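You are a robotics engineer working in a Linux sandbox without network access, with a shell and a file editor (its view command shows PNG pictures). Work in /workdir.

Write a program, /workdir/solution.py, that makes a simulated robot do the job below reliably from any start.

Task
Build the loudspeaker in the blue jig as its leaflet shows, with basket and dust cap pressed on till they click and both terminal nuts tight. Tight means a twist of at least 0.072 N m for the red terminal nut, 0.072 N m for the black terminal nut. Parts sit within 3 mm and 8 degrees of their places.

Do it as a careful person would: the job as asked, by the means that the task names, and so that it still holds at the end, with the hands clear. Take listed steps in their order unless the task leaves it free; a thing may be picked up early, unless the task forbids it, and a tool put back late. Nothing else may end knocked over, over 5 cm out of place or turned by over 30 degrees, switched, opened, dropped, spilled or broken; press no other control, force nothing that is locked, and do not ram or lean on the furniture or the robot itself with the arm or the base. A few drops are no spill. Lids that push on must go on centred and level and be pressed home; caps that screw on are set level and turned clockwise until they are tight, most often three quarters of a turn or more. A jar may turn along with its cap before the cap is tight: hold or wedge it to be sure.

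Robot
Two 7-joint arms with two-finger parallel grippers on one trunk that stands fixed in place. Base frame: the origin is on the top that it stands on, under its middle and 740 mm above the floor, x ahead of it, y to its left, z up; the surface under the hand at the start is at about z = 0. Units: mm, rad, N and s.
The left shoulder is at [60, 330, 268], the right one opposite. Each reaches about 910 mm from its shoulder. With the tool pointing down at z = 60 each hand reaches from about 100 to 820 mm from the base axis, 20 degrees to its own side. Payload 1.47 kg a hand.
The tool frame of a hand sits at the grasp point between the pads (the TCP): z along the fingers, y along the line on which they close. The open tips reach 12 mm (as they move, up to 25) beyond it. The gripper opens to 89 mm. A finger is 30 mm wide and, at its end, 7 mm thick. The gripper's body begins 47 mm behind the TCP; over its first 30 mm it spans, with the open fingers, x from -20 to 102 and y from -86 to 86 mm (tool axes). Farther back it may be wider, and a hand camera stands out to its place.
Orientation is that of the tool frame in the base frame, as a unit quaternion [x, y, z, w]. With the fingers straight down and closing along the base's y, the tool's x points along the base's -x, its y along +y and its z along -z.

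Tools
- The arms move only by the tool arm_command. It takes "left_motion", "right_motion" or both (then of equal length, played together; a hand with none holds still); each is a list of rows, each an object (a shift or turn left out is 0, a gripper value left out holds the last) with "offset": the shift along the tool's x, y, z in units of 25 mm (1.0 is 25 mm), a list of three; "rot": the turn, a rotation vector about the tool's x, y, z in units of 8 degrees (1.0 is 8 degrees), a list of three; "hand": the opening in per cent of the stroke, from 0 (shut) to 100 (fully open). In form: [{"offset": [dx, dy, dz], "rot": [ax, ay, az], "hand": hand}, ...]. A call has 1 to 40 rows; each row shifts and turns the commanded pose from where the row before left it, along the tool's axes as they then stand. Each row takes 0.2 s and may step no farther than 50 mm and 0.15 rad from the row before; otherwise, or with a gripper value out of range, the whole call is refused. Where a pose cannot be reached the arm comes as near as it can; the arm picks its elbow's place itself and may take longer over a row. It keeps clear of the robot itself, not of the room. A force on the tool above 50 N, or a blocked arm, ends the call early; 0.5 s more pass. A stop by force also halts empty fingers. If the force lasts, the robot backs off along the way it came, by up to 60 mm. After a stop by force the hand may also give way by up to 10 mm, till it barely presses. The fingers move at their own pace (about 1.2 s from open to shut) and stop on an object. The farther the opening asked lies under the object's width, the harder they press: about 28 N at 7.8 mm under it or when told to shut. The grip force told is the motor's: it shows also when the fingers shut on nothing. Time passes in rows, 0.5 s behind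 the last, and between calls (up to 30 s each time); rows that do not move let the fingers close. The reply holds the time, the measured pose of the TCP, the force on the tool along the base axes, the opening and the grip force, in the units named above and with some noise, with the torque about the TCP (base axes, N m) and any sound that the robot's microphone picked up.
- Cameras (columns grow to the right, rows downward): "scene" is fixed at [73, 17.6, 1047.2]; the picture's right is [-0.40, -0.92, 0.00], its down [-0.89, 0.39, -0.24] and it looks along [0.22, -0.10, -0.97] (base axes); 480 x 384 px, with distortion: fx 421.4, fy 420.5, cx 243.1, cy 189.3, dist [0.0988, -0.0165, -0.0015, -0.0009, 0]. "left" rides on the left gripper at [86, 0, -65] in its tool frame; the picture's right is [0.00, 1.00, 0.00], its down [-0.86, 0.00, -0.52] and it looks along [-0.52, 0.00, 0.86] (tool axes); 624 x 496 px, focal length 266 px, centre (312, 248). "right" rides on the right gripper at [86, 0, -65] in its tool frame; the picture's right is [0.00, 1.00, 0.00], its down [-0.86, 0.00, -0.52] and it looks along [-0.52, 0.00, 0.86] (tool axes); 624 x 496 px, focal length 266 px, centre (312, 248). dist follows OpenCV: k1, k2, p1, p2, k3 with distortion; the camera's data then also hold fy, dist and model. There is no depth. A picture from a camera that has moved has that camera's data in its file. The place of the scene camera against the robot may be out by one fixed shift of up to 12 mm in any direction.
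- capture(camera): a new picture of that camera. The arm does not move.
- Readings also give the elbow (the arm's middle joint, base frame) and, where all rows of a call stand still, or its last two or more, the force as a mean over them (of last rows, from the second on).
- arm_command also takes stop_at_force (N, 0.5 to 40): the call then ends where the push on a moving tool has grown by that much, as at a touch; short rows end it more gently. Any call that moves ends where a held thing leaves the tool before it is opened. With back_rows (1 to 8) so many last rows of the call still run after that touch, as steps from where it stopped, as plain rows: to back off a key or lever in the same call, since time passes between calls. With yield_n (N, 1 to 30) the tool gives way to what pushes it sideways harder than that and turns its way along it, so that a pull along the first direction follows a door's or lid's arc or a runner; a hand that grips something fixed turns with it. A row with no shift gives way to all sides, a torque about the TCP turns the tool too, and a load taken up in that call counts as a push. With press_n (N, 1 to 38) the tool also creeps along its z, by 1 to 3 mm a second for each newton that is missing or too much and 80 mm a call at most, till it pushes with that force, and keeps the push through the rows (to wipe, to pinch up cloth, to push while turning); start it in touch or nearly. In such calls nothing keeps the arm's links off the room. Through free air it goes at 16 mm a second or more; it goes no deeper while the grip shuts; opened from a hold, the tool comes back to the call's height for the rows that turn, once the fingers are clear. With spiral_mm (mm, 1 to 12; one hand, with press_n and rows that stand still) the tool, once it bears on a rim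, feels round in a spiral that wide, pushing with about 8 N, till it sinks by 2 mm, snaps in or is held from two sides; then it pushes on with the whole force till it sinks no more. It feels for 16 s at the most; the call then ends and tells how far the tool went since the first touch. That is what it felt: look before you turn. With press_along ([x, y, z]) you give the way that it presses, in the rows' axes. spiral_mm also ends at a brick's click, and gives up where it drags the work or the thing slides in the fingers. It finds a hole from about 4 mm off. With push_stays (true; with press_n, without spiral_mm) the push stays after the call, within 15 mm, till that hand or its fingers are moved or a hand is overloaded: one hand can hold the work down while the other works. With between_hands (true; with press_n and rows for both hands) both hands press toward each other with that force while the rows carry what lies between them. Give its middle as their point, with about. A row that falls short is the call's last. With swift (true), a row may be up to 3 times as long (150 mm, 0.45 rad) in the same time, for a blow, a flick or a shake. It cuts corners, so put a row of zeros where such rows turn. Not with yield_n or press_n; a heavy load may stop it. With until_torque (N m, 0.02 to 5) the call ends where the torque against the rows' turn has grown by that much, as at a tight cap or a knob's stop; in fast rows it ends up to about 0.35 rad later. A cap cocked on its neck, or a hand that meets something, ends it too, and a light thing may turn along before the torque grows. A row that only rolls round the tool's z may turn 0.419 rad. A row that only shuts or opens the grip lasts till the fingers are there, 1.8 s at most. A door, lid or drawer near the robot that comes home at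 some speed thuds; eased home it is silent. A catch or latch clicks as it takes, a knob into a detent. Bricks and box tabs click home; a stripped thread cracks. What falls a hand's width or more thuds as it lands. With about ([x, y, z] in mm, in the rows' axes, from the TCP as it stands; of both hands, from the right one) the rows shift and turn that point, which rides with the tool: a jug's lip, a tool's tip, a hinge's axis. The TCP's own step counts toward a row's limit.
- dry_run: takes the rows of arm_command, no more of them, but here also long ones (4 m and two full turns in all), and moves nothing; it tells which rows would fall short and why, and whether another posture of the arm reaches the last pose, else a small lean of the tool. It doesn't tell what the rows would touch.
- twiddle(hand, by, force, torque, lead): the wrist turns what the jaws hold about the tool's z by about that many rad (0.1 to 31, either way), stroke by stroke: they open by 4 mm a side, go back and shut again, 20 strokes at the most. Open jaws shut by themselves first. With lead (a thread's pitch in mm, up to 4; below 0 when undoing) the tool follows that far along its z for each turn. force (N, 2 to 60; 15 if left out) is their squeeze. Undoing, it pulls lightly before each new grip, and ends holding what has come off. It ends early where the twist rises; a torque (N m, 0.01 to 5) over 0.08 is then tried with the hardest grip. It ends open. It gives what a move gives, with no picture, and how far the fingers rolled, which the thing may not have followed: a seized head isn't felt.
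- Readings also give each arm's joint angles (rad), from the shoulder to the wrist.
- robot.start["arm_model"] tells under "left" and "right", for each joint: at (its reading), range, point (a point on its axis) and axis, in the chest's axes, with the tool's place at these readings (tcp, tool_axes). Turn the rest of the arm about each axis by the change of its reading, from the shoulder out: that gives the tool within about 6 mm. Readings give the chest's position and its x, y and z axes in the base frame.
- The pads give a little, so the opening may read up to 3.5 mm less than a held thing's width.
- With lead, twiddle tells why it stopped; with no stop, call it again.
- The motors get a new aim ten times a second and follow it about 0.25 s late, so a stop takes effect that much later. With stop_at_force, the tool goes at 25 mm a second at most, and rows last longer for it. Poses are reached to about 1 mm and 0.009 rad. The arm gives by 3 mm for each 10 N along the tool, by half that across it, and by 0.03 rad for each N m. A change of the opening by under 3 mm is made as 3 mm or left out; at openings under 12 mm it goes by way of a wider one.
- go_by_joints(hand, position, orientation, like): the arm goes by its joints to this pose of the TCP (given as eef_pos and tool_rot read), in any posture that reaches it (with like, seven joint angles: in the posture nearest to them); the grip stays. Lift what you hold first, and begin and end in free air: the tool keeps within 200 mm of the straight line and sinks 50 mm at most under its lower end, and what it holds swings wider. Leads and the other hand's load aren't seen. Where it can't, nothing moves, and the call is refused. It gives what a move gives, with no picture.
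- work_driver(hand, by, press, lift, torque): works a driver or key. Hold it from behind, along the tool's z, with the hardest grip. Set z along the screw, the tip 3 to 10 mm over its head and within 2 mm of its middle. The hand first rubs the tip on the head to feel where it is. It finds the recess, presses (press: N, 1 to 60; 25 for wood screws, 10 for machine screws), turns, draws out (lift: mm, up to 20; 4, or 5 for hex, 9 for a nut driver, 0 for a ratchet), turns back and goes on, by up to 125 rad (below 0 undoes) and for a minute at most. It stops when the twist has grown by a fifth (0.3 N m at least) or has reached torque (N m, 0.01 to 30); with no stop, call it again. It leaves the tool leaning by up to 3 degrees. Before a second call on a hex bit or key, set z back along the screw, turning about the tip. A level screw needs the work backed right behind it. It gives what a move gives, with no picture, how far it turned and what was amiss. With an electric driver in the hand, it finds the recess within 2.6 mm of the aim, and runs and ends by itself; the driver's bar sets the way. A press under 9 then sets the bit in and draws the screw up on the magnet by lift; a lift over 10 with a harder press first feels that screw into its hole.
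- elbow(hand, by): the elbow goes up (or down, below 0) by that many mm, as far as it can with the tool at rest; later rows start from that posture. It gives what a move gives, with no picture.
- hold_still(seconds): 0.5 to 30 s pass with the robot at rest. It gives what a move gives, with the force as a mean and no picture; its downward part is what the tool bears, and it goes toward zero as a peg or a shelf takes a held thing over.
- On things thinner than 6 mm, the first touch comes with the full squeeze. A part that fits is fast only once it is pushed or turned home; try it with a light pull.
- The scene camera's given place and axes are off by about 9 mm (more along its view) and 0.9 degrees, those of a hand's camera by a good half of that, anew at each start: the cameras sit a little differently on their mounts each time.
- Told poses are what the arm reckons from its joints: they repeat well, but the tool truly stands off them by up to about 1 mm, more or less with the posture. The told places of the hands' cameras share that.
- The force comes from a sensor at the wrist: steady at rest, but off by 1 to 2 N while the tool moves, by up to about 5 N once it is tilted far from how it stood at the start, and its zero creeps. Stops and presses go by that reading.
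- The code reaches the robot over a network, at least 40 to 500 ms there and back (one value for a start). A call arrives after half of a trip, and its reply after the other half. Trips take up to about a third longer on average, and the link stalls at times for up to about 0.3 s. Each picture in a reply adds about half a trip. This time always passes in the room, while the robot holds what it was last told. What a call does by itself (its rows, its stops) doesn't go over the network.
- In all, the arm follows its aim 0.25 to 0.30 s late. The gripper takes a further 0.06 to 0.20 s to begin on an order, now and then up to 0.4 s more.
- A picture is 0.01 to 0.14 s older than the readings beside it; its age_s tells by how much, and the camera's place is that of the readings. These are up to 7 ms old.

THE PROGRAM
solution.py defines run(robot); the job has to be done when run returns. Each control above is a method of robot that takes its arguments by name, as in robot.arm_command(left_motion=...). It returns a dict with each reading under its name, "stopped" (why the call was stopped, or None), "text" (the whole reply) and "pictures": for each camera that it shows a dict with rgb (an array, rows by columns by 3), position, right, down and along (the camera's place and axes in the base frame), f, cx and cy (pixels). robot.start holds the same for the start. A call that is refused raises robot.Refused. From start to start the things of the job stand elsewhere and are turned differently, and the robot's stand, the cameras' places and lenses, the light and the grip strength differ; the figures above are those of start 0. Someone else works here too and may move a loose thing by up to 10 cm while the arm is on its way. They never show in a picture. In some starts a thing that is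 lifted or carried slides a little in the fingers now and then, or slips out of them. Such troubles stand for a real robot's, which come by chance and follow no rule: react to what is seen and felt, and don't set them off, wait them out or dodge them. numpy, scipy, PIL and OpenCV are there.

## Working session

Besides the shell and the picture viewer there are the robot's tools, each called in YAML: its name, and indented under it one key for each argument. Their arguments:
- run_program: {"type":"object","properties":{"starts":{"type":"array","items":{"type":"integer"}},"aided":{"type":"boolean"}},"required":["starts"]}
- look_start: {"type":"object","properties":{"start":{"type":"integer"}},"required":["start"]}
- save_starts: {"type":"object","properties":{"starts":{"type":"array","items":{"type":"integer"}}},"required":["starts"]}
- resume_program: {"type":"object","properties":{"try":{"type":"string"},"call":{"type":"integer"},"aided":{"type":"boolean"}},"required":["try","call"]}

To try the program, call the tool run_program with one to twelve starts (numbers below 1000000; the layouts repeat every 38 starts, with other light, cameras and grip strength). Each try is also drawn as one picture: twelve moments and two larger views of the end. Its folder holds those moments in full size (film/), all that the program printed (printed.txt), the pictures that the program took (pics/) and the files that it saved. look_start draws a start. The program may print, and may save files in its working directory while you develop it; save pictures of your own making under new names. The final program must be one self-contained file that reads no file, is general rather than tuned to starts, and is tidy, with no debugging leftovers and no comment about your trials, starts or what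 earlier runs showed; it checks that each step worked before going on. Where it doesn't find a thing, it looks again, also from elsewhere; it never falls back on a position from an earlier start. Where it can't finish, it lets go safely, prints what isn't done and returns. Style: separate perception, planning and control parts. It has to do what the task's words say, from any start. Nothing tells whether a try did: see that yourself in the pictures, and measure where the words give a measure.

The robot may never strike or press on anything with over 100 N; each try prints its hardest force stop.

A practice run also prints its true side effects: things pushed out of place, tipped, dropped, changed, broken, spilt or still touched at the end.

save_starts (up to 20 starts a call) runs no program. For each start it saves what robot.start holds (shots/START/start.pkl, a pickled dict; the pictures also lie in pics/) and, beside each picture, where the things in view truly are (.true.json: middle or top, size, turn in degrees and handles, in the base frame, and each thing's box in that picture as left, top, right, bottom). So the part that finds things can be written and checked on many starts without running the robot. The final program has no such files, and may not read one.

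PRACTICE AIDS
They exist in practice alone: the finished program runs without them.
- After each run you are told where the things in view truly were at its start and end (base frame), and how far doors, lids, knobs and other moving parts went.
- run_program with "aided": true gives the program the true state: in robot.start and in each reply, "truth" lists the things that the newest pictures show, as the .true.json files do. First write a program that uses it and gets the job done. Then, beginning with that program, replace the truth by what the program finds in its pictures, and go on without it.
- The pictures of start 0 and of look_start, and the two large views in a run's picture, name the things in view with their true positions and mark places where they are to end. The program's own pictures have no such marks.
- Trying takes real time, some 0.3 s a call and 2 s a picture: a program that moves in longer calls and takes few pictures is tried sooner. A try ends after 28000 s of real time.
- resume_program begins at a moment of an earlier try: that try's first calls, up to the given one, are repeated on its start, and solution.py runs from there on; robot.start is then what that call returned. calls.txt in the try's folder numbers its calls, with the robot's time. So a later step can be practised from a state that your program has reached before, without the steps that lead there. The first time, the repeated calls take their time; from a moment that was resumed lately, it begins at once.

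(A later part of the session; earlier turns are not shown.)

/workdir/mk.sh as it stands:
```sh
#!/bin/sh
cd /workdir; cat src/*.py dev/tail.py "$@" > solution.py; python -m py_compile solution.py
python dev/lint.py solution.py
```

```bash
cd /workdir; ./mk.sh; cat > hp <<'E'
#!/bin/sh
for r in /workdir/runs/$1*; do echo $(basename $r) $(grep -o "hardest press[^']*" $r/log.txt | tail -1) $(grep -o "stops so far[^']*" $r/log.txt | tail -1) $(grep -o "heard: [^']*" $r/log.txt | grep -v snap | sort | uniq -c); done | grep -e hardest -e stops -e heard
E
chmod +x hp; ./hp 063; for s in 249 251 260 263 265; do echo == $s; ./pr 063_start$s 130 | sed -n '/FLIP top/,/--- pole/p' | grep -v -e ^grip -e ^drag -e ^Draw; done; grep -h "face" runs/063*/log.txt | tr '\n' ';'
```

```text
063_start258 hardest press of base, trunk or arm so far: 143 N stops so far: 35
== 249
FLIP top plate
locate top plate [-0.2 0 0] [373.3 76.1 10.8] 0.95
down top plate lean 50 54 54.0 False [-0.6 -0.4 0.2 0.1 0.2 0.2]
REFUSED go_by_joints it found no way there; nothing moved
REFUSED go_by_joints it found no way there; nothing moved
REFUSED go_by_joints it found no way there; nothing moved
REFUSED go_by_joints it found no way there; nothing moved
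REFUSED go_by_joints it found no way there; nothing moved
REFUSED go_by_joints it found no way there; nothing moved
load 54.0 [-0.4 0.4 0.4 1.3 0 1.4] 0.2
aside [397 -9 34.] 88 [0 -0.3 -1.1 0.4 0 0.2]
found top plate [373 7 27.] 90 0.92
FLIP red nut
locate red nut [0.2 0 -0.1] [256.1 -307.4 12.1] 1.0
down red nut lean 50 20.5 20.4 False [-0.9 -0.4 -0.1 0 -0.1 -0.1]
REFUSED go_by_joints it found no way there; nothing moved
REFUSED go_by_joints it found no way there; nothing moved
REFUSED go_by_joints it found no way there; nothing moved
REFUSED go_by_joints it found no way there; nothing moved
REFUSED go_by_joints it found no way there; nothing moved
REFUSED go_by_joints it found no way there; nothing moved
REFUSED go_by_joints it found no way there; nothing moved
REFUSED go_by_joints it found no way there; nothing moved
REFUSED go_by_joints it found no way there; nothing moved
load 20.4 [2.3 -0.1 -2.2 0.1 0 0.1] 0.3
aside [245 -118 30.] 88 [-0.2 -0.2 -1 0 -0.1 0.1]
found red nut [170 -118 -1.] 0 0.98
prepared [] -0.2 [0.8 1 -0.2] [0.7 -3.8 2.4 0.5 0 0.5]
--- pole plate 309.2 149
== 251
FLIP top plate
locate top plate [0.5 0.2 -0.2] [226.8 127.4 10.6] 0.95
down top plate lean 50 54 53.2 False [0.1 -0.2 0.3 0.1 -0.1 0.1]
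REFUSED go_by_joints it found no way there; nothing moved
REFUSED go_by_joints it found no way there; nothing moved
REFUSED go_by_joints it found no way there; nothing moved
load 53.2 [-0.5 -0.1 0.4 -0.5 0 -0.5] 0.1
aside [249 55 34.] 88 [0.2 -0.6 -1.2 0.2 0 0]
found top plate [266 51 26.] 90 0.91
FLIP red nut
locate red nut [0 0.1 -0.4] [336.1 -341.8 11.9] 1.0
down red nut lean 50 20.5 20.6 False [0.2 0.1 0.2 0 0 0.1]
load 20.6 [2.6 -0.2 -2.4 -0.8 0 -0.9] 0.2
aside [389 -358 30.] 88 [0 0.3 -0.4 0 -0.2 -0.1]
found red nut [347 -354 0] 0 0.62
prepared [] 0.2 [1.4 -0.3 0.3] [2.2 -6.3 -5.9 0.2 -0.3 -0.4]
--- pole plate 268.3 138
== 260
FLIP top plate
locate top plate [-0.1 -0.1 0.1] [294.6 -93.5 11] 0.94
down top plate lean 50 54 53.5 False [0.1 -0.3 -0.4 0 0.1 0.1]
load 53.5 [-0.3 0 0.2 -0.2 0 -0.3] 0.1
aside [315 -184 34.] 88 [-0.2 -0.4 -0.6 0.1 -0.1 -0.3]
found top plate [287 -188 26.] 90 0.93
FLIP red nut
locate red nut [0.3 0.1 0] [407.5 -247.9 12.1] 0.99
found red nut [435 -237 0.] 0 0.97
either way [0 0.27 0.99] [180 1.21 0.95]
locate red nut [0 -0.4 0.3] [434.8 -237.7 0.3] 0.99
down red nut lean 0 20.5 20.4 False [-0.1 -0.2 0.4 0 -0.1 -0.1]
load 20.4 [-0.1 0.2 0] 0.2
aside [414 -209 32.] 0 [0.3 -0.4 0.1 -0.1 0.1 0]
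prepared [gasket segment] 0.4 [0.2 -0.8 0.1] [-1 -1.5 -5.7 0.2 -0.1 0.5]
--- pole plate 326.7 175
== 263
FLIP top plate
locate top plate [0.3 -0.4 -0.4] [226.4 35.5 10] 0.88
down top plate lean 50 54 53.6 False [-0.2 -0.2 -0.1 0 0.2 0.1]
load 53.6 [0.2 -0.4 -0.2 -1.2 0 -1.3] 0.2
aside [249 -28 34.] 88 [-0.4 -0.1 -1.5 0 -0.3 0]
found top plate [230 -32 27.] 90 0.9
FLIP red nut
locate red nut [-0.8 -1.3 -0.6] [478.5 -142.2 11.8] 0.73
found red nut [463 -225 0.] 0 0.98
either way [0 0.23 0.94] [180 1.01 0.91]
locate red nut [-0.1 0 0.2] [463.4 -224.6 0.2] 0.94
down red nut lean 0 20.5 20.4 False [-0.2 -0.4 0.4 -0.2 -0.1 -0.1]
load 20.4 [-0.6 -0.2 0] 0.4
aside [486 -211 32.] 0 [0.4 0.1 0.2 0.1 0 0.1]
prepared [] 0.5 [-0.7 1.2 0] [4.7 -1.1 -4.2 0 -0.2 -0.1]
--- pole plate 288.0 152
== 265
FLIP top plate
locate top plate [-0.4 0.1 -0.3] [309.6 217.2 10.8] 0.92
down top plate lean 50 54 53.8 False [-0.2 -0.5 -0.2 -0.1 0 0.1]
REFUSED go_by_joints it found no way there; nothing moved
REFUSED go_by_joints it found no way there; nothing moved
load 53.8 [-0.3 0.2 0.2 0.4 0 0.4] 0.2
aside [301 116 34.] 88 [0.5 0 -1.2 0.1 0 0.1]
found top plate [307 143 27.] 90 0.93
FLIP red nut
locate red nut [-0.1 0.1 -0.2] [306.5 22.8 11.9] 0.98
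down red nut lean 50 20.5 20.3 False [-0.1 -0.1 0.2 0 0.1 -0.1]
load 20.3 [2.2 0 -2 -0.6 0 -0.6] 0.2
aside [362 -31 30.] 88 [0 0.3 -1 0 0.1 0.2]
found red nut [319 -3 0] 0 0.99
prepared [] 0.1 [-0.2 -0.7 0.3] [1.2 1.1 1.2 0.3 0.1 -0.4]
--- pole plate 327.6 142
#   face 90 2.46 2.04;#   face 0 2.44 2.04;#   face 90 1.94 2.41;#   face 90 2.4 2.14;#   face 0 2.45 2.05;#   face 0 2.44 2.03;#   face 90 2.39 2.03;#   face 0 2.47 2.1;#   face 0 2.47 1.97;#   face 0 2.47 2.03;#   face 90 2.51 2.04;#   face 0 2.43 2.01;#   face 0 2.51 2.07;#   face 90 1.94 2.49;#   face 90 2.45 1.88;#   face 3 0.25 0.16;#   face 0 2.51 2.11;
```

```bash
cd /workdir; ./pr 063_start258 130 | sed -n '/--- basket/,$p' | grep -v -e ^grip -e ^drag -e ^Draw -e ^press -e ^locate -e ^down| uniq | head -90
```

```text
--- basket 483.0 252
load 18.0 [0 0.2 0 0 0 -0.1] 0.2
seat [0.2 0 -0.8 0.2 0 0.2] [0.6 0.8 0.3] False
built basket [-0.1 0.3 -0.4 -0.2 0.2 0.3] 0.76 True
built basket [0.1 -0.2 0.2 -0.1 -0.1 0.2] 0.76 True
--- black collar 555.6 295
load 14.8 [0 0.2 0] 0.2
aside [174 -43 28.] 0 [0 -0.2 -0.6 0.2 0.3 0]
load 14.8 [0.2 0.2 0] 0.2
stud [0 -0.2 -5.4] [0.2 0.5 0.1] 0.2 False
on [0.1 0.1 -4.3] [0.3 0.3 -0.1]
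basket [0.2 0.9 28 -0.1 0.1 1.2] 0.78
built black collar [-0.4 -0.2 0.3 -0.5 -0.5 0] 0.91 True
--- red collar 649.1 345
load 14.5 [0.4 0.2 -0.2] 0.3
aside [150 -82 30.] 0 [-0.1 0.1 0 0 -0.1 -0.3]
REFUSED go_by_joints it found no way there; nothing moved
load 14.5 [-0.6 0.1 -0.1] 0.5
aside [139 -68 28.] 0 [0.5 0.1 -0.5 0.1 0.2 0]
load 14.8 [0 0.2 0] 0.2
stud [0.1 -0.4 -5.7] [0.2 0.4 0.2] 0.1 False
on [0.1 -0.7 -3.6] [0.4 0.5 -0.1]
basket [0.2 0.8 28.2 -0.2 0 1.1] 0.78
built red collar [-0.2 0.2 0.2 0.4 0.4 0] 0.98 True
--- red nut 800.5 424
either way [0 -0.21 0.39] [180 -0.03 0.56] [87.8 0.24 0.85] [87.46 0.27 0.83] [87.46 0.26 0.81] [78.12 -0.92 0.34] [75.77 -0.01 0.
either way [90.44 -0.12 0.92] [90.41 -0.14 0.91] [90.01 -0.18 0.91] [90.43 -0.15 0.91]
either way [89.58 0.04 0.86] [89.65 0.06 0.86] [88.03 -1.52 0.68] [89.63 -1.68 0.68]
load 20.7 [-1.7 0 1.9 0.1 -0.9 0.2] 0.3
aside [369 -28 26.] 28 [-0.1 0 -1 0 0 0.1]
found red nut [375 -40 0] 0 0.97
either way [0 0.01 0.99] [180 1.18 0.99]
load 20.7 [0.2 0.2 0] 0.2
stud [0 0.2 -5.8] [-0.6 0.3 0.3] 0.3 False
on [-0.3 -0.1 -4] [-0.1 0.4 -1.8]
basket [0 1.1 28.3 0.1 -0.1 0.7] 0.74
built red nut [0.1 0 0.7 0.3 0.6 0] 0.88 True
stroke 270 [-0.3 0 1.4 -0.1 -0.4 89.6] [-0.7 0.9 2.6] 0.04 False 
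stroke 270 [0 0.1 1.2 0 -0.3 90] [-0.3 0.6 3] 0.04 False 
stroke 270 [-0.6 0.8 0.8 -0.3 -0.4 89.8] [-1.1 0.1 2.9] 0.03 False 
stroke 270 [0.3 -0.2 1.2 0 -0.3 90] [0.4 0.3 1.4] 0.03 False 
stroke 270 [-0.5 -0.3 0.2 -0.1 -0.4 89.7] [-0.7 0.8 2.3] 0.05 False 
stroke 270 [0.4 0.2 -0.1 -0.2 -0.4 89.7] [1 0.9 2.2] 0.02 False 
stroke 270 [-0.3 0 -0.2 -0.1 -0.3 89.8] [-1.8 -0.1 2.8] 0.03 False 
stroke 270 [-0.3 0.3 -1.2 -0.1 0 103.3] [0 -0.7 -0.1] -0.07 True 
twists [0 0.05 0.07 0.05 0.08 0.09 0.09 0.1 0.12 0.17]
stroke 270 [-0.2 0.5 0.6 0.2 0.3 -26.6] [0.9 2.5 0] 0.19 False 
basket [-0.2 -1.3 28 0.1 0.1 -1] 0.79
built red nut [-0.2 0.1 0.4 -0.3 0.7 0] 0.91 True
--- black nut 1090.8 571
load 20.4 [0 0.1 0] 0.1
aside [322 -266 28.] 0 [0.3 0.3 0.1 0.1 -0.1 -0.1]
either way [0 0.06 0.98] [180 1.19 0.98]
load 20.4 [-0.6 0.2 0] 0.4
stud [-0.4 0 -5.8] [0 -0.2 -0.4] -0.1 False
on [-0.3 0 -4.9] [0.5 0.5 -2.1]
basket [-0.5 -0.4 28.4 -0.1 0.2 -0.3] 0.78
built black nut [0 0.1 1.1 -0.8 -0.2 0] 0.91 True
stroke 265 [-0.7 0.4 1.5 -0.2 -0.3 94.7] [-1.4 -0.4 3.6] 0.02 False 
stroke 265 [-0.3 0.3 1.5 0 -0.2 94.7] [-0.3 0.2 0.5] 0.01 False 
stroke 265 [-0.5 0 0.6 -0.1 -0.1 94.9] [0 0.8 0.3] 0.02 False 
stroke 265 [-0.4 0 0.3 -0.1 -0.2 94.9] [0.1 0.4 0.4] 0.0 False 
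stroke 265 [-0.2 0.1 0.2 -0.2 0 94.9] [0.1 0.5 0.6] 0.01 False 
stroke 265 [-0.7 0.1 -0.5 -0.1 -0.1 94.8] [-1.8 -0.2 2.9] 0.02 False 
stroke 265 [0 -0.2 -0.6 0 -0.2 95] [-0.3 0.8 0.1] 0.0 False 
stroke 265 [-0.1 -0.4 -0.9 0 -0.2 94.7] [0.1 0.4 0.3] 0.02 False 
built basket [2.1 -0.7 1.7 0.6 -3.1 -1.8] 0.75 False
built basket [2.2 -0.9 1.5 0.5 -3.5 -1.7] 0.76 False
built basket [2.2 -1 1.4 0.6 -3.6 -1.7] 0.75 True
Trouble: the fingers missed the black nut.
--- black nut 1368.1 703
basket [1.2 0.1 28.4 0.2 -1.3 -1.2] 0.66
built black nut [3.7 -4.1 -0.3 0.1 -1.9 0] 0.54 False
built black nut [-1 -1.3 -4.3 0.3 -1.3 0] 0.72 False
built black nut [-1.3 -1.7 2.3 -0.7 -1.2 0] 0.47 False
basket [1.2 0 28.9 0.3 -1.4 -1.2] 0.68
built black nut [-0.8 -0.9 -2.9 -0.3 -1.9 0] 0.81 False
built black nut [-1.3 0.9 -1.5 -0.5 0.4 0] 0.53 True
built black nut [-0.9 2.5 -0.5 -1 -0.1 0] 0.5 False
basket [1.3 0.1 28.8 0.2 -1.7 -1] 0.71
built black nut [-0.9 -0.7 -2.9 -0.7 -2.2 0] 0.81 False
built black nut [-0.9 -0.7 -5 -0.9 -2.3 0] 0.82 False
built black nut [-1.4 -0.4 0.1 0.1 1.5 0] 0.44 True
Trouble: the black nut does not sit right.
found black nut [41 -12 67.] 101 0.67
--- black nut 1425.8 739
either way [112.77 53.03 0.54] [68.08 51.96 0.54]
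Trouble: the black nut is not where it was.
--- black nut 1487.4 762
found black nut [290 421 -1.] 40 0.58
```

```bash
cd /workdir; ls; wc -l src/*.py; cat mk.sh; cat hp; cat lg; cat pr
```

```text
__pycache__
dev
hp
lg
mk.sh
pics
pr
runs
shots
solution.py
src
start0
v
   115 src/a_geometry.py
   296 src/b_models.py
   308 src/c_vision.py
   261 src/d_finding.py
   148 src/e_scene.py
   320 src/f_planning.py
   330 src/g_grasps.py
   176 src/h_arm.py
   128 src/i_looking.py
   253 src/j_handling.py
   295 src/k_task.py
  2630 total
#!/bin/sh
cd /workdir; cat src/*.py dev/tail.py "$@" > solution.py; python -m py_compile solution.py
python dev/lint.py solution.py
#!/bin/sh
for r in /workdir/runs/$1*; do echo $(basename $r) $(grep -o "hardest press[^']*" $r/log.txt | tail -1) $(grep -o "stops so far[^']*" $r/log.txt | tail -1) $(grep -o "heard: [^']*" $r/log.txt | grep -v snap | sort | uniq -c); done | grep -e hardest -e stops -e heard
#!/bin/sh
# lg RUN FROM TO : compact call log
sed -E "s/\"right joints allow[^\"]*\",? ?//; s/'right_motion': //; s/'hand': 'right', //; s/'like': \[[^]]*\]//; s/'rot': \[-?0.0, -?0.0, -?0.0\]//; s/; the commanded pose[^'\"]*//; s/ \(right hand\)//; s/the force on the tool changed by as much as was asked/force/; s/arm_command/ac/; s/go_by_joints/gj/; s/\[[-0-9., ]*\] (\[[^0-9-].*|\[\])$/\1/; s/'offset': //; s/'head pan[^']*',? ?//; s/, /,/g" /workdir/runs/$1*/log.txt | awk -v a=${2:-0} -v b=${3:-99999} '$1+0>0{n=$1} n>=a&&n<=b' | grep -v -e ' capture ' -e 'ac {(1,{})}' | cut -c1-${4:-220}
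#!/bin/sh
grep '^#' /workdir/runs/$1*/log.txt | sed -E 's/^# +//; s/ +/ /g; s/\[ /[/g; s/-0\. /0 /g; s/([0-9])\. /\1 /g; s/ \]/]/g; s/-0\.\]/0]/g; s/ 0 0 0\]/]/g' | cut -c1-${2:-170}
```

```bash
cd /workdir; cat src/k_task.py
```

```text
# ======================================================================================
# Control: the job
# ======================================================================================

ATTEMPTS = 25
LIGHTEST_PRESS, HARDEST_PRESS = 12.0, 42.0
TIGHT = 0.12
NUT_PITCH, NUT_TURNS = 0.8, 6
SETBACKS = (Trouble, ValueError, IndexError, cv2.error)


class Builder(Handler):
    """Builds the loudspeaker with the right hand."""

    def __init__(self, robot):
        super().__init__(robot)
        self.done, self.turns = set(), Counter()

    def inspect(self, step, heights):
        """Checks that a part sits on its seat, at one of some heights above it. Measures it and the basket anew."""
        scene, thing = self.scene, self.scene.built[step]
        views = [self.look()]
        for _ in range(3):
            views += self.look_at(thing, [view.eye for view in views])
            for basket in [part for part in scene.built.values() if part.shape is BASKET and part is not thing]:
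                fitted, support = refine(basket, views, scene.around(basket), 3, 1, 1)
                basket.pose = levelled(fitted, basket.place[2]) if support > GOOD_MATCH else basket.pose
                print('  basket', step_between(scene.jig.pose, fitted.pose).round(1), round(support, 2))  # DEV
            for seat in [shift(z=height) @ seat_of(scene, step) for height in heights]:
                guess = Thing(step.shape, seat)
                fitted, support = refine(guess, views, scene.around(thing), 3, 2, 2, (5, 3, 2, 1.5, 1.5))
                print('  built', thing.shape, step_between(seat, fitted.pose).round(1), round(support, 2), sits(fitted, seat))  # DEV
                NOTE('built', fitted, views, scene.around(thing))  # DEV
                if (support > (FAINT_MATCH if step.shape is DUST_CAP else GOOD_MATCH) and sits(fitted, seat)
                        and (step.shape is not GASKET or evenly_tinted(fitted, views, scene.around(thing)))):
                    thing.pose = levelled(fitted, fitted.place[2] if step.shape in NUTS.values() else seat[2, 3])
                    return True
        return False

    def confirm(self, step, heights, fast=False):
        """Makes sure that a part sits on its seat. If it does not, it counts as loose again, unless it is fast."""
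        if not self.inspect(step, heights) and not fast:
            self.done.discard(step)
            self.lose(self.scene.built.pop(step))
            raise Trouble(f'the {step.shape} does not sit right')

    def check_work(self):
        """Makes sure that the basket, once it is on, still sits right in the jig."""
        if BASKET_STEP in self.done:
            self.arm.come_clear()
            if not self.inspect(BASKET_STEP, [0]):
                self.done.discard(BASKET_STEP)
                raise Mishap('the work no longer sits in the jig')

    def fit(self, step):
        """Brings a part to its seat, unless it has fallen into it."""
        scene, seat = self.scene, shift(z=step.proud) @ seat_of(self.scene, step)
        goal = Thing(step.shape, seat)
        in_the_way = [thing for thing in scene.overhanging(goal, seat[2, 3] - 4) if thing.shape is not step.shape]
        self.clear_away(in_the_way, [goal])
        thing, self.arm.heard = self.search(step.shape), ''
        if sits(thing, shift(z=step.rest) @ seat_of(scene, step)):
            scene.loose.remove(thing)
        else:
            self.place(thing, step, seat)
        scene.built[step] = goal

    def place(self, thing, step, seat):
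        """Puts a part on its seat. If its grip does not suit or it has slid, it is set down and taken anew."""
        seats = [shift(z=1.5) @ seat @ spin for spin in (ALL_ROUND if step.shape.round else ALL_ROUND[:1])]
        lower = self.insert if step.central or step.shape is GASKET else self.slip_on

        def ways_for(load, least=0.3):
            return placings(self.planner, load, seats, self.arm.posture, least)

        for limit in (0.9, 1.0, 1.1, 1.2, 1.4, 1.6):
            if self.take(thing, ways_for):
                way = self.head_for(ways_for(self.scene.load, -0.5), f'fit the {step.shape}')
                if not self.load_has_slid(limit):
                    self.arm.heard = ''
                    lower(step, shift(z=-1.5) @ way.pose)
                    self.release(way)
                    return
                print(f'The {step.shape} has slid in the fingers.')
            self.set_aside()
            thing = self.search(step.shape)
        raise Trouble(f'no grip suits the {step.shape}')

    def insert(self, step, pose):
        """Lowers the hand to a pose. If the part catches on an edge, feels round for the way in.

        A part that clicks is on its seat even if the hand stands too high.
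        """
        arm, end = self.arm, shift(z=-1.5 if step.central else 1.0) @ pose
        arm.glide(shift(z=step.mouth + 5) @ pose, stop_at_force=TOUCH)
        for _ in range(2):
            arm.line(shift(z=arm.aim[2, 3] - end[2, 3] + 2) @ end)
            arm.line(end, 1.5, stop_at_force=TOUCH if step.central else 3)
            print('  seat', step_between(pose, arm.pose).round(1), arm.reading('contact_force'), bool(arm.reply['stopped']))  # DEV
            self.feel_load()
            if arm.pose[2, 3] - pose[2, 3] < (1.4 if step.central else 2.0) or clicked(arm.heard):
                return
        if step.central:
            arm.play([{}] * 2, press_n=6, spiral_mm=4)
            print('  spiral', step_between(pose, arm.pose).round(1), arm.reading('contact_force'))  # DEV
        if arm.pose[2, 3] - pose[2, 3] > 2.5 and not clicked(arm.heard):
            raise Trouble(f'the {step.shape} does not go in')

    def slip_on(self, step, pose):
        """Lowers the held part over its stud, trying spots round about while it stands on the stud's tip.

        The work tips under a light push, so depth proves nothing. Eased back, a part that is on stops bearing on the
        work while it is still below the tip; or it draws the work up with it.
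        """
        arm, mouth = self.arm, shift(z=step.mouth - step.proud) @ pose
        arm.glide(shift(z=7) @ mouth, stop_at_force=TOUCH)
        zero = arm.bearing()
        for side in (0 * UP, 0 * UP, *1.2 * toward(np.arange(0.0, 360, 60))):
            arm.line(shift(*side[:2], 3) @ mouth)
            arm.line(shift(*side[:2], -5.5) @ mouth, 1.5, stop_at_force=TOUCH)
            print('  stud', step_between(mouth, arm.pose).round(1)[:3], arm.reading('contact_force'), zero, bool(arm.reply['stopped']))  # DEV
            self.feel_load()
            while arm.aim[2, 3] < mouth[2, 3] + 2:
                arm.line(shift(z=1.5) @ arm.aim)
                if arm.bearing() - zero < (0.45 if arm.aim[2, 3] < mouth[2, 3] - 2 else -1.2):
                    print('  on', step_between(mouth, arm.pose).round(1)[:3], arm.reading('contact_force'))  # DEV
                    arm.line(shift(*side) @ pose, 1.5, stop_at_force=TOUCH)
                    return
                print('  eased', step_between(mouth, arm.pose).round(1)[:3], arm.reading('contact_force'))  # DEV
        raise Trouble(f'the {step.shape} does not go on its stud')

    def press_home(self, thing):
        """Presses on a part with the fingertips, straight down and ever harder, until it clicks.

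        The load spreads open fingers a little. The opening asked follows that, or they would jerk back.
        """
        arm, (opening, height) = self.arm, PRESS_SPOTS[thing.shape]
        yaws = heading(thing.place - self.planner.chain.shoulder) + np.array([0, 25, -25, 180])
        arm.set_opening(opening)
        ways = reaches_down(self.planner, thing.place + (height + 4) * UP, yaws, opening, arm.posture, [thing])
        pose = shift(z=self.overreach) @ self.head_for(ways, f'press on the {thing.shape}').pose
        arm.glide(pose, stop_at_force=TOUCH)
        zero = arm.reading('contact_force')
        arm.line(shift(z=-5) @ arm.aim, 0.25)
        for _ in range(25):
            force = arm.reading('contact_force') - zero
            print('  press', step_between(pose, arm.pose).round(1)[:3], force.round(1), arm.opening, arm.heard)  # DEV
            if force[2] > (LIGHTEST_PRESS if clicked(arm.heard) else HARDEST_PRESS):
                break
            sideways = 0.7 * (pose - arm.pose)[:3, 3] + 0.1 * force
            arm.line(shift(*sideways[:2], -1.5) @ arm.aim, 0.5, opening and arm.opening)
        arm.line(pose, 3, opening and (opening + arm.opening) / 2)
        arm.rise(30)
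        if not clicked(arm.heard):
            raise Trouble(f'the {thing.shape} did not click', tries=4)

    def screw_down(self, step):
        """Runs a nut down its stud stroke by stroke, and tightens it."""
        arm, nut, grip = self.arm, self.scene.built[step], GRIPS[step.shape][0]
        seat = seat_of(self.scene, step)[:3, 3]
        tips = np.r_[(seat + nut.place)[:2] / 2, seat[2] + grip.height]
        ways = reaches_down(self.planner, tips, range(0, 360, 15), grip.width + 7, arm.posture, [nut], 1.0)
        arm.set_opening(grip.width + 7)
        way = self.head_for(sorted(ways, key=lambda way: way.posture[6]), f'turn the {nut.shape}')
        sweep = min(270.0, np.degrees(self.planner.chain.high[6] - way.posture[6]) - 5)
        snug = False
        for _ in range(20):
            arm.glide(shift(z=max(nut.place[2] - seat[2], 0) / 2 + self.overreach) @ way.pose, stop_at_force=TOUCH)
            zero = arm.reading('torque')[2]
            arm.set_opening(0)
            self.feel_nut(nut)
            tight = snug and self.tighten(zero)
            snug = not snug and self.stroke(nut, sweep)
            print('  stroke', round(sweep), step_between(way.pose, arm.pose).round(1), arm.reading('contact_force'), arm.reading('torque')[2], bool(snug), arm.heard)  # DEV
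            self.feel_nut(nut)
            nut.pose = shift(z=-NUT_PITCH * sweep / 360) @ nut.pose
            arm.set_opening(grip.width + 4.5)
            arm.rise(14)
            if tight:
                return
            arm.set_opening(way.opening)
            arm.swing(way.hover, way.posture)
        raise Trouble(f'the {nut.shape} does not get tight', tries=3)

    def stroke(self, nut, sweep):
        """Turns the held nut under a light push, slowly near the ends of its thread. Tells if it has become snug."""
        angles = []
        while sum(angles) < sweep - 4:
            brisk = 0.1 < self.turns[nut.shape] + sum(angles) / 360 < NUT_TURNS - 0.3
            angles.append(min(22.5 if brisk else 9.0, sweep - sum(angles)))
        self.turns[nut.shape] += sweep / 360
        return bool(self.arm.play([{'rot': [0, 0, angle / 8]} for angle in angles], until_torque=0.06, press_n=3))

    def feel_nut(self, nut):
        """Checks that the fingers hold a nut. If they do not, lets go and checks that the work is still in the jig."""
        arm, width = self.arm, GRIPS[nut.shape][0].width
        if abs(arm.opening - width) > 3:
            arm.set_opening(FULL_OPENING if arm.opening > width else width)
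            arm.rise(30)
            self.check_work()
            raise Trouble(f'the fingers missed the {nut.shape}')

    def tighten(self, zero):
        """Turns the held nut on in small steps, until the wrist at rest feels that it is tight. Tells if it is."""
        arm = self.arm
        twists = [0.0]
        while len(twists) < 24 and min(twists[-2:]) < TIGHT:
            arm.line(arm.aim @ turn(z=3))
            twists.append(arm.reading('torque')[2] - zero)
        print('  twists', np.array(twists))  # DEV
        return min(twists[-2:]) >= TIGHT

    def do(self, step):
        """Carries out a step, or what is left of it."""
        print('  ---', step.shape, self.arm.reply['t'], self.robot.n)  # DEV
        if step not in self.scene.built:
            self.fit(step)
            self.confirm(step, [0 if clicked(self.arm.heard) else step.rest], fast=clicked(self.arm.heard))
        elif step.shape is not BASKET:
            self.confirm(step, {step.rest, step.rest / 2, 0})
        if step.shape in PRESS_SPOTS:
            self.press_home(self.scene.built[step])
        elif step.shape in NUTS.values():
            self.screw_down(step)
        if not step.rest or self.inspect(step, [0]):
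            self.done.add(step)

    def check_over(self):
        """Looks at the finished work, and fits anew any gasket segment that has moved since it was laid."""
        for step in [step for step in STEPS[:-1] if step.shape is GASKET]:
            self.persist(self.do, step)
        self.check_work()

    def persist(self, action, *arguments):
        """Tries an action several times, and puts things in order between the tries."""
        repeats = Counter()
        for attempt in range(ATTEMPTS):
            try:
                if attempt or self.scene.load:
                    self.empty_hand()
                if self.lost:
                    self.find_lost()
                elif attempt > 1:
                    self.check_work()
                return action(*arguments)
            except SETBACKS as trouble:
                print(f'Trouble: {trouble}.')
                if not isinstance(trouble, Trouble): print(_tb.format_exc())  # DEV
                repeats[str(trouble)] += 1
                if isinstance(trouble, Trouble) and repeats[str(trouble)] >= trouble.tries:
                    break
        raise Mishap('too many tries failed')

    def empty_hand(self):
        """Sets down what the hand still holds, or notes that it has dropped it, and lifts the hand."""
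        arm, scene = self.arm, self.scene
        if self.holds():
            arm.back_out()
            self.set_aside()
            return
        if scene.load:
            self.lose(Thing(scene.load.shape, arm.pose @ scene.load.pose))
        elif arm.reading('finger_force') > 5:
            arm.set_opening(arm.opening + 5)
        scene.load = None
        arm.back_out()

    def withdraw(self):
        self.empty_hand()
        self.arm.come_clear()


def clicked(sounds):
    return bool(re.search('snap|click', sounds))


def run(robot):
    builder = Builder(robot)
    try:
        builder.park_left_arm()
        builder.explore()
        builder.persist(builder.feel_table)
        print('  prepared', builder.scene.missing(), round(builder.overreach, 1), builder.arm.bias.round(1), step_between(CAMERA_MOUNT, builder.camera.mount).round(1))  # DEV
        for step in STEPS:
            builder.persist(builder.do, step)
        builder.check_over()
    except (Mishap, *SETBACKS) as trouble:
        print(f'Giving up: {trouble}.')
    try:
        if builder.scene.jig:
            builder.persist(builder.withdraw)
    except Mishap:
        print('The hand could not be taken clear.')
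    not_done = [step.shape.name for step in STEPS if step not in builder.done]
    print('Not done: ' + ', '.join(not_done) if not_done else 'The loudspeaker is built.')
```

```bash
cd /workdir; cat src/h_arm.py
```

```text
# ======================================================================================
# Control: the arm
# ======================================================================================

TOUCH = 5.0


class Trouble(Exception):
    """A step did not go as planned. It is worth so many tries."""

    def __init__(self, message, tries=np.inf):
        super().__init__(message)
        self.tries = tries


class NoWay(Trouble):
    """The arm cannot get to a pose."""


class Mishap(Exception):
    """Something went wrong that another try will not mend."""


class Arm:
    """One arm and its camera. Its poses are given as the camera's pictures reckon them.

    `aim` is the pose last asked for, and `entry` is where the hand's last journey through free air ended.
    """

    def __init__(self, robot, side, scene):
        self.robot, self.side, self.reply = robot, side, robot.start
        self.planner = Planner(Chain(robot.start, side), scene)
        self.camera = Camera(robot.start['pictures'][side])
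        self.bias, self.heard = np.zeros(3), ''
        self.aim = self.entry = self.pose

    def reading(self, name):
        return np.array(self.reply[f'{self.side}_{name}'], float)

    @property
    def pose(self):
        pose = shift(*self.reading('eef_pos') + self.bias)
        pose[:3, :3] = Rotation.from_quat(self.reading('tool_rot')).as_matrix()
        return pose

    @property
    def posture(self):
        return self.reading('joint angles')

    @property
    def opening(self):
        return float(self.reading('width'))

    @property
    def hand(self):
        return Hand(self.opening, self.planner.scene.load)

    def view_in(self, reply):
        return View(reply['pictures'][self.side], self.camera, self.opening, self.reading('eef_pos'))

    def look(self):
        """Takes a picture once the arm has come to rest."""
        self.play([{}], self.aim)
        view = self.view_in(self.robot.capture(camera=self.side))
        change = (view.tool - self.pose)[:3, 3]
        self.bias, self.aim = self.bias + change, shift(*change) @ self.aim
        return view

    def bearing(self):
        """The upward force on the hand at rest."""
        self.play([{}] * 4, self.aim)
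        return self.reading('contact_force')[2]

    def order(self, control, aim, **arguments):
        """Calls a control that leads to an aim (None if it is not known). Gives the reason if it was stopped."""
        try:
            self.reply = control(**arguments)
        except self.robot.Refused as refusal:
            raise NoWay(f'a move was refused: {refusal}') from None
        self.heard += str(self.reply.get('heard', ''))
        self.aim = self.pose if aim is None or self.reply['stopped'] else aim
        return self.reply['stopped']

    def play(self, rows, aim=None, **options):
        return self.order(self.robot.arm_command, aim, **{f'{self.side}_motion': rows}, **options)

    def line(self, pose, stride=30.0, opening=None, **options):
        """Goes straight to a pose. Gives the reason if it was stopped.

        The arm takes a row's shift in tenths of a millimetre, so what is left over goes into the next row.
        """
        start, step = self.aim, step_between(self.aim, pose)
        count = min(int(max(length(step[:3]) / stride, length(step[3:]) / 7)) + 1, 40)
        axes = np.array([nudged(start, step * row / count)[:3, :3] for row in range(count)])
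        offsets = np.diff(np.cumsum(step[:3] @ axes / count, 0).round(1), axis=0, prepend=0)
        rows = [{'offset': (offset / 25).tolist(), 'rot': (angles / count / 8).tolist()}
                for offset, angles in zip(offsets, step[3:] @ axes)]
        if opening:
            rows[0]['hand'] = 100 * opening / FULL_OPENING
        stopped = self.play(rows, pose, **options)
        if stopped and "on the row's line" in stopped:
            way = unit(step[:3])
            self.aim = shift(*way * (way @ (self.pose - pose)[:3, 3])) @ pose
        return stopped

    def glide(self, pose, stride=30.0, **options):
        """Goes straight to a pose, where nothing should be in the way."""
        for _ in range(2):
            stopped = self.line(pose, stride, **options)
            if stopped and (self.planner.scene.load or 'left the tool' not in stopped):
                raise Trouble(stopped.split(';')[0])
            if length((self.pose - pose)[:3, 3]) < 3:
                return
            self.aim = self.pose
        raise Trouble('the hand fell short')

    def rise(self, least=0.0):
        """Lifts the hand, with what it holds, clear of whatever lies on the table."""
        self.glide(hover_over(self.aim, self.hand, UP, least), 15)

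    def back_out(self):
        """Takes the hand back the way that it came in."""
        self.glide(shift(*(self.entry - self.aim)[:3, 3]) @ self.aim, 15)
        self.rise()

    def set_opening(self, opening):
        return self.play([{'hand': float(np.clip(100 * opening / FULL_OPENING, 0, 100))}], self.aim)

    def spread(self, opening):
        """Sets the opening of the empty hand. It comes out of a tight place before it opens wide."""
        hemmed_in = reaches_back(self.posture) or self.planner.room_clearance(self.posture[None], Hand(opening)) < 25
        if hemmed_in and opening > self.opening + 10:
            self.come_clear()
        self.set_opening(opening)

    def come_clear(self):
        """Takes the hand into the open, high over the middle of the kit."""
        self.travel(tool_pose((340, self.planner.scene.wall + 360, 260), 0))

    def swing(self, pose, posture):
        """Goes to a pose by the joints. An arm that is blocked on the way goes back."""
        def go(pose, posture):
            stopped = self.order(self.robot.go_by_joints, pose, hand=self.side, like=posture.tolist(),
                                 position=(pose[:3, 3] - self.bias).tolist(),
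                                 orientation=Rotation.from_matrix(pose[:3, :3]).as_quat().tolist())
            self.entry = self.aim
            return stopped

        start, stopped = (self.aim, self.posture), go(pose, posture)
        if stopped and 'blocked' in stopped:
            go(*start)
            raise NoWay('the arm was blocked')
        if stopped:
            raise Trouble(stopped.split(';')[0])

    def travel(self, pose, posture=None):
        """Goes to a pose in free air, around whatever is in the way."""
        if posture is None:
            postures, found = self.planner.postures([[pose]])
            if not found[0]:
                raise NoWay('a pose is out of reach')
            posture = postures[0, 0]
        stop = None
        for attempt in range(3):
            route = self.planner.route(self.posture, posture, self.hand, barred=stop)
            if not route:
                break
            with contextlib.suppress(NoWay):
                for stop in route:
                    self.swing(pose if stop is route[-1] else self.planner.chain.tools(stop[None])[0], stop)
                return
            if attempt == 1:
                self.glide(self.planner.sidestep(self.posture, self.hand) @ self.aim)
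        raise NoWay('there is no clear way for the arm')
```

```bash
cd /workdir; ./lg 063_start258 672 712 260
```

```text
672 ac {(1,{[0.0,-0.0,0.752],}),'stop_at_force': 5.0} -> 1301.2 [206.2,-153.5,107.6] [0.1,0.5,0.0] [-0.09,0.02,0.01] 28.1 0.0 ['stops so far: 1']
673 ac {(1,{'hand': 0.0})} -> 1302.6 [206.1,-153.7,107.4] [0.0,0.2,0.2] [-0.09,0.03,0.0] 20.7 28.2 ['stops so far: 1']
674 ac {(12,{'rot': [0.0,0.0,2.812]}),'until_torque': 0.06,'press_n': 3} -> 1308.4 [206.2,-153.3,105.6] [-0.3,0.8,0.1] [0.03,0.04,0.0] 20.7 27.8 ['stops so far: 1']
#   stroke 265 [-0.  -0.2 -0.6  0.  -0.2 95. ] [-0.3  0.8  0.1] 0.0 False 
675 ac {(1,{'hand': 28.121})} -> 1310.1 [206.2,-153.3,105.6] [0.0,0.2,-0.4] [-0.04,0.02,0.0] 24.8 0.1 ['stops so far: 1']
676 ac {(1,{[-0.0,0.0,-0.56],})} -> 1311.1 [206.0,-153.7,119.4] [-0.2,0.3,-0.4] [-0.05,-0.02,0.01] 24.8 0.0 ['stops so far: 1']
677 ac {(1,{'hand': 30.934})} -> 1312.7 [206.0,-153.6,119.4] [0.0,0.3,-0.3] [-0.05,0.02,0.01] 28.1 0.1 ['stops so far: 1']
678 gj {,'position': [206.22,-153.09,126.21]} -> 1318.5 [206.1,-152.5,126.2] [0.1,0.1,-0.1] [-0.03,0.04,0.01] 28.1 0.0 ['stops so far: 1']
679 ac {(1,{[0.0,-0.0,0.764],}),'stop_at_force': 5.0} -> 1320.1 [206.1,-153.5,107.2] [-0.2,0.1,-0.1] [-0.02,-0.03,0.02] 28.1 0.2 ['stops so far: 1']
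680 ac {(1,{'hand': 0.0})} -> 1321.6 [206.1,-153.5,107.2] [0.1,-0.2,0.1] [-0.03,0.02,0.01] 20.7 27.7 ['stops so far: 1']
681 ac {(16,{'rot': [0.0,0.0,2.812]}),'until_torque': 0.06,'press_n': 3} -> 1326.8 [206.1,-153.5,105.3] [0.1,0.4,0.3] [-0.04,0.01,0.02] 20.7 27.9 ['stops so far: 1']
#   stroke 265 [-0.1 -0.4 -0.9  0.  -0.2 94.7] [0.1 0.4 0.3] 0.02 False 
682 ac {(1,{'hand': 28.121})} -> 1328.0 [206.1,-153.6,105.2] [0.0,0.2,-0.2] [-0.05,0.0,0.01] 24.8 0.0 ['stops so far: 1']
683 ac {(1,{[-0.0,0.0,-0.56],})} -> 1329.0 [205.8,-153.5,118.8] [0.0,0.4,-0.3] [-0.07,0.0,0.01] 24.8 0.0 ['stops so far: 1']
684 ac {(1,{'hand': 30.934})} -> 1330.6 [205.8,-153.4,118.8] [0.1,0.1,-0.3] [-0.03,0.02,0.01] 28.1 0.1 ['stops so far: 1']
685 gj {,'position': [206.22,-153.09,126.21]} -> 1336.5 [206.1,-153.0,126.4] [-0.1,0.1,0.1] [-0.03,-0.01,0.01] 28.1 0.1 ['stops so far: 1']
686 ac {(1,{[0.0,-0.0,0.776],}),'stop_at_force': 5.0} -> 1338.1 [206.0,-153.5,107.0] [0.0,0.4,0.1] [-0.06,0.01,0.02] 28.1 0.0 ['stops so far: 1']
687 ac {(1,{'hand': 0.0})} -> 1339.5 [206.0,-153.5,107.3] [-0.1,0.0,0.6] [-0.04,0.01,0.01] 0.0 22.6 ['stops so far: 1','stopped in row 1: the held thing left the tool']
688 ac {(1,{'hand': 23.06})} -> 1341.1 [205.8,-153.5,107.5] [-1.3,-0.1,1.9] [-0.06,-0.03,0.0] 21.2 0.1 ['stops so far: 1']
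689 ac {(3,{[0.0,-0.0,-0.4],})} -> 1342.5 [205.5,-153.7,137.2] [-0.1,0.1,-0.5] [-0.02,0.0,0.0] 20.7 0.1 ['stops so far: 1']
690 gj {,'position': [339.17,-133.78,260.08]} -> 1346.0 [339.3,-134.1,259.9] [-0.2,0.4,-0.2] [-0.07,-0.01,0.02] 20.7 0.1 ['stops so far: 1']
693 gj {,'position': [287.31,-146.19,148.68]} -> 1351.0 [287.4,-146.3,148.5] [-0.1,0.2,0.0] [-0.03,0.0,0.02] 20.7 0.1 ['stops so far: 1']
#   built basket [ 2.1 -0.7  1.7  0.6 -3.1 -1.8] 0.75 False
696 gj {,'position': [291.85,-128.32,148.49]} -> 1358.8 [292.2,-128.4,148.4] [-0.1,0.1,-0.3] [-0.02,-0.01,0.01] 20.7 0.0 ['stops so far: 1']
#   built basket [ 2.2 -0.9  1.5  0.5 -3.5 -1.7] 0.76 False
699 gj {,'position': [297.67,-153.08,146.8]} -> 1363.8 [297.8,-152.9,147.5] [-0.2,0.2,-0.1] [-0.04,-0.02,0.01] 20.7 0.1 ['stops so far: 1']
#   built basket [ 2.2 -1.   1.4  0.6 -3.6 -1.7] 0.75 True
# Trouble: the fingers missed the black nut.
702 ac {(1,{[0.0,0.0,-0.004],})} -> 1367.1 [297.8,-152.8,147.4] [-0.2,0.2,0.0] [-0.03,-0.01,0.01] 20.7 0.0 ['stops so far: 1']
703 ac {(1,{[0.0,0.0,0.0],})} -> 1368.1 [297.8,-152.8,147.4] [-0.1,0.2,0.0] [-0.02,0.0,0.01] 20.7 0.1 ['stops so far: 1']
#   --- black nut 1368.1 703
706 gj {,'position': [208.97,-142.73,173.82]} -> 1372.0 [209.3,-142.7,173.8] [0.1,0.2,-0.4] [-0.04,0.03,0.01] 20.7 0.1 ['stops so far: 1']
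#   basket [ 1.2  0.1 28.4  0.2 -1.3 -1.2] 0.66
#   built black nut [ 3.7 -4.1 -0.3  0.1 -1.9  0. ] 0.54 False
#   built black nut [-1.  -1.3 -4.3  0.3 -1.3 -0. ] 0.72 False
#   built black nut [-1.3 -1.7  2.3 -0.7 -1.2 -0. ] 0.47 False
709 gj {,'position': [203.55,-163.28,173.98]} -> 1378.7 [203.6,-163.4,173.7] [-0.1,0.1,0.2] [-0.02,0.01,0.01] 20.7 0.0 ['stops so far: 1']
#   basket [ 1.2  0.  28.9  0.3 -1.4 -1.2] 0.68
#   built black nut [-0.8 -0.9 -2.9 -0.3 -1.9  0. ] 0.81 False
#   built black nut [-1.3  0.9 -1.5 -0.5  0.4 -0. ] 0.53 True
#   built black nut [-0.9  2.5 -0.5 -1.  -0.1 -0. ] 0.5 False
712 gj {,'position': [216.64,-155.44,173.64]} -> 1384.0 [216.8,-155.4,173.7] [-0.2,0.1,-0.2] [-0.02,-0.02,0.01] 20.7 0.1 ['stops so far: 1']
```

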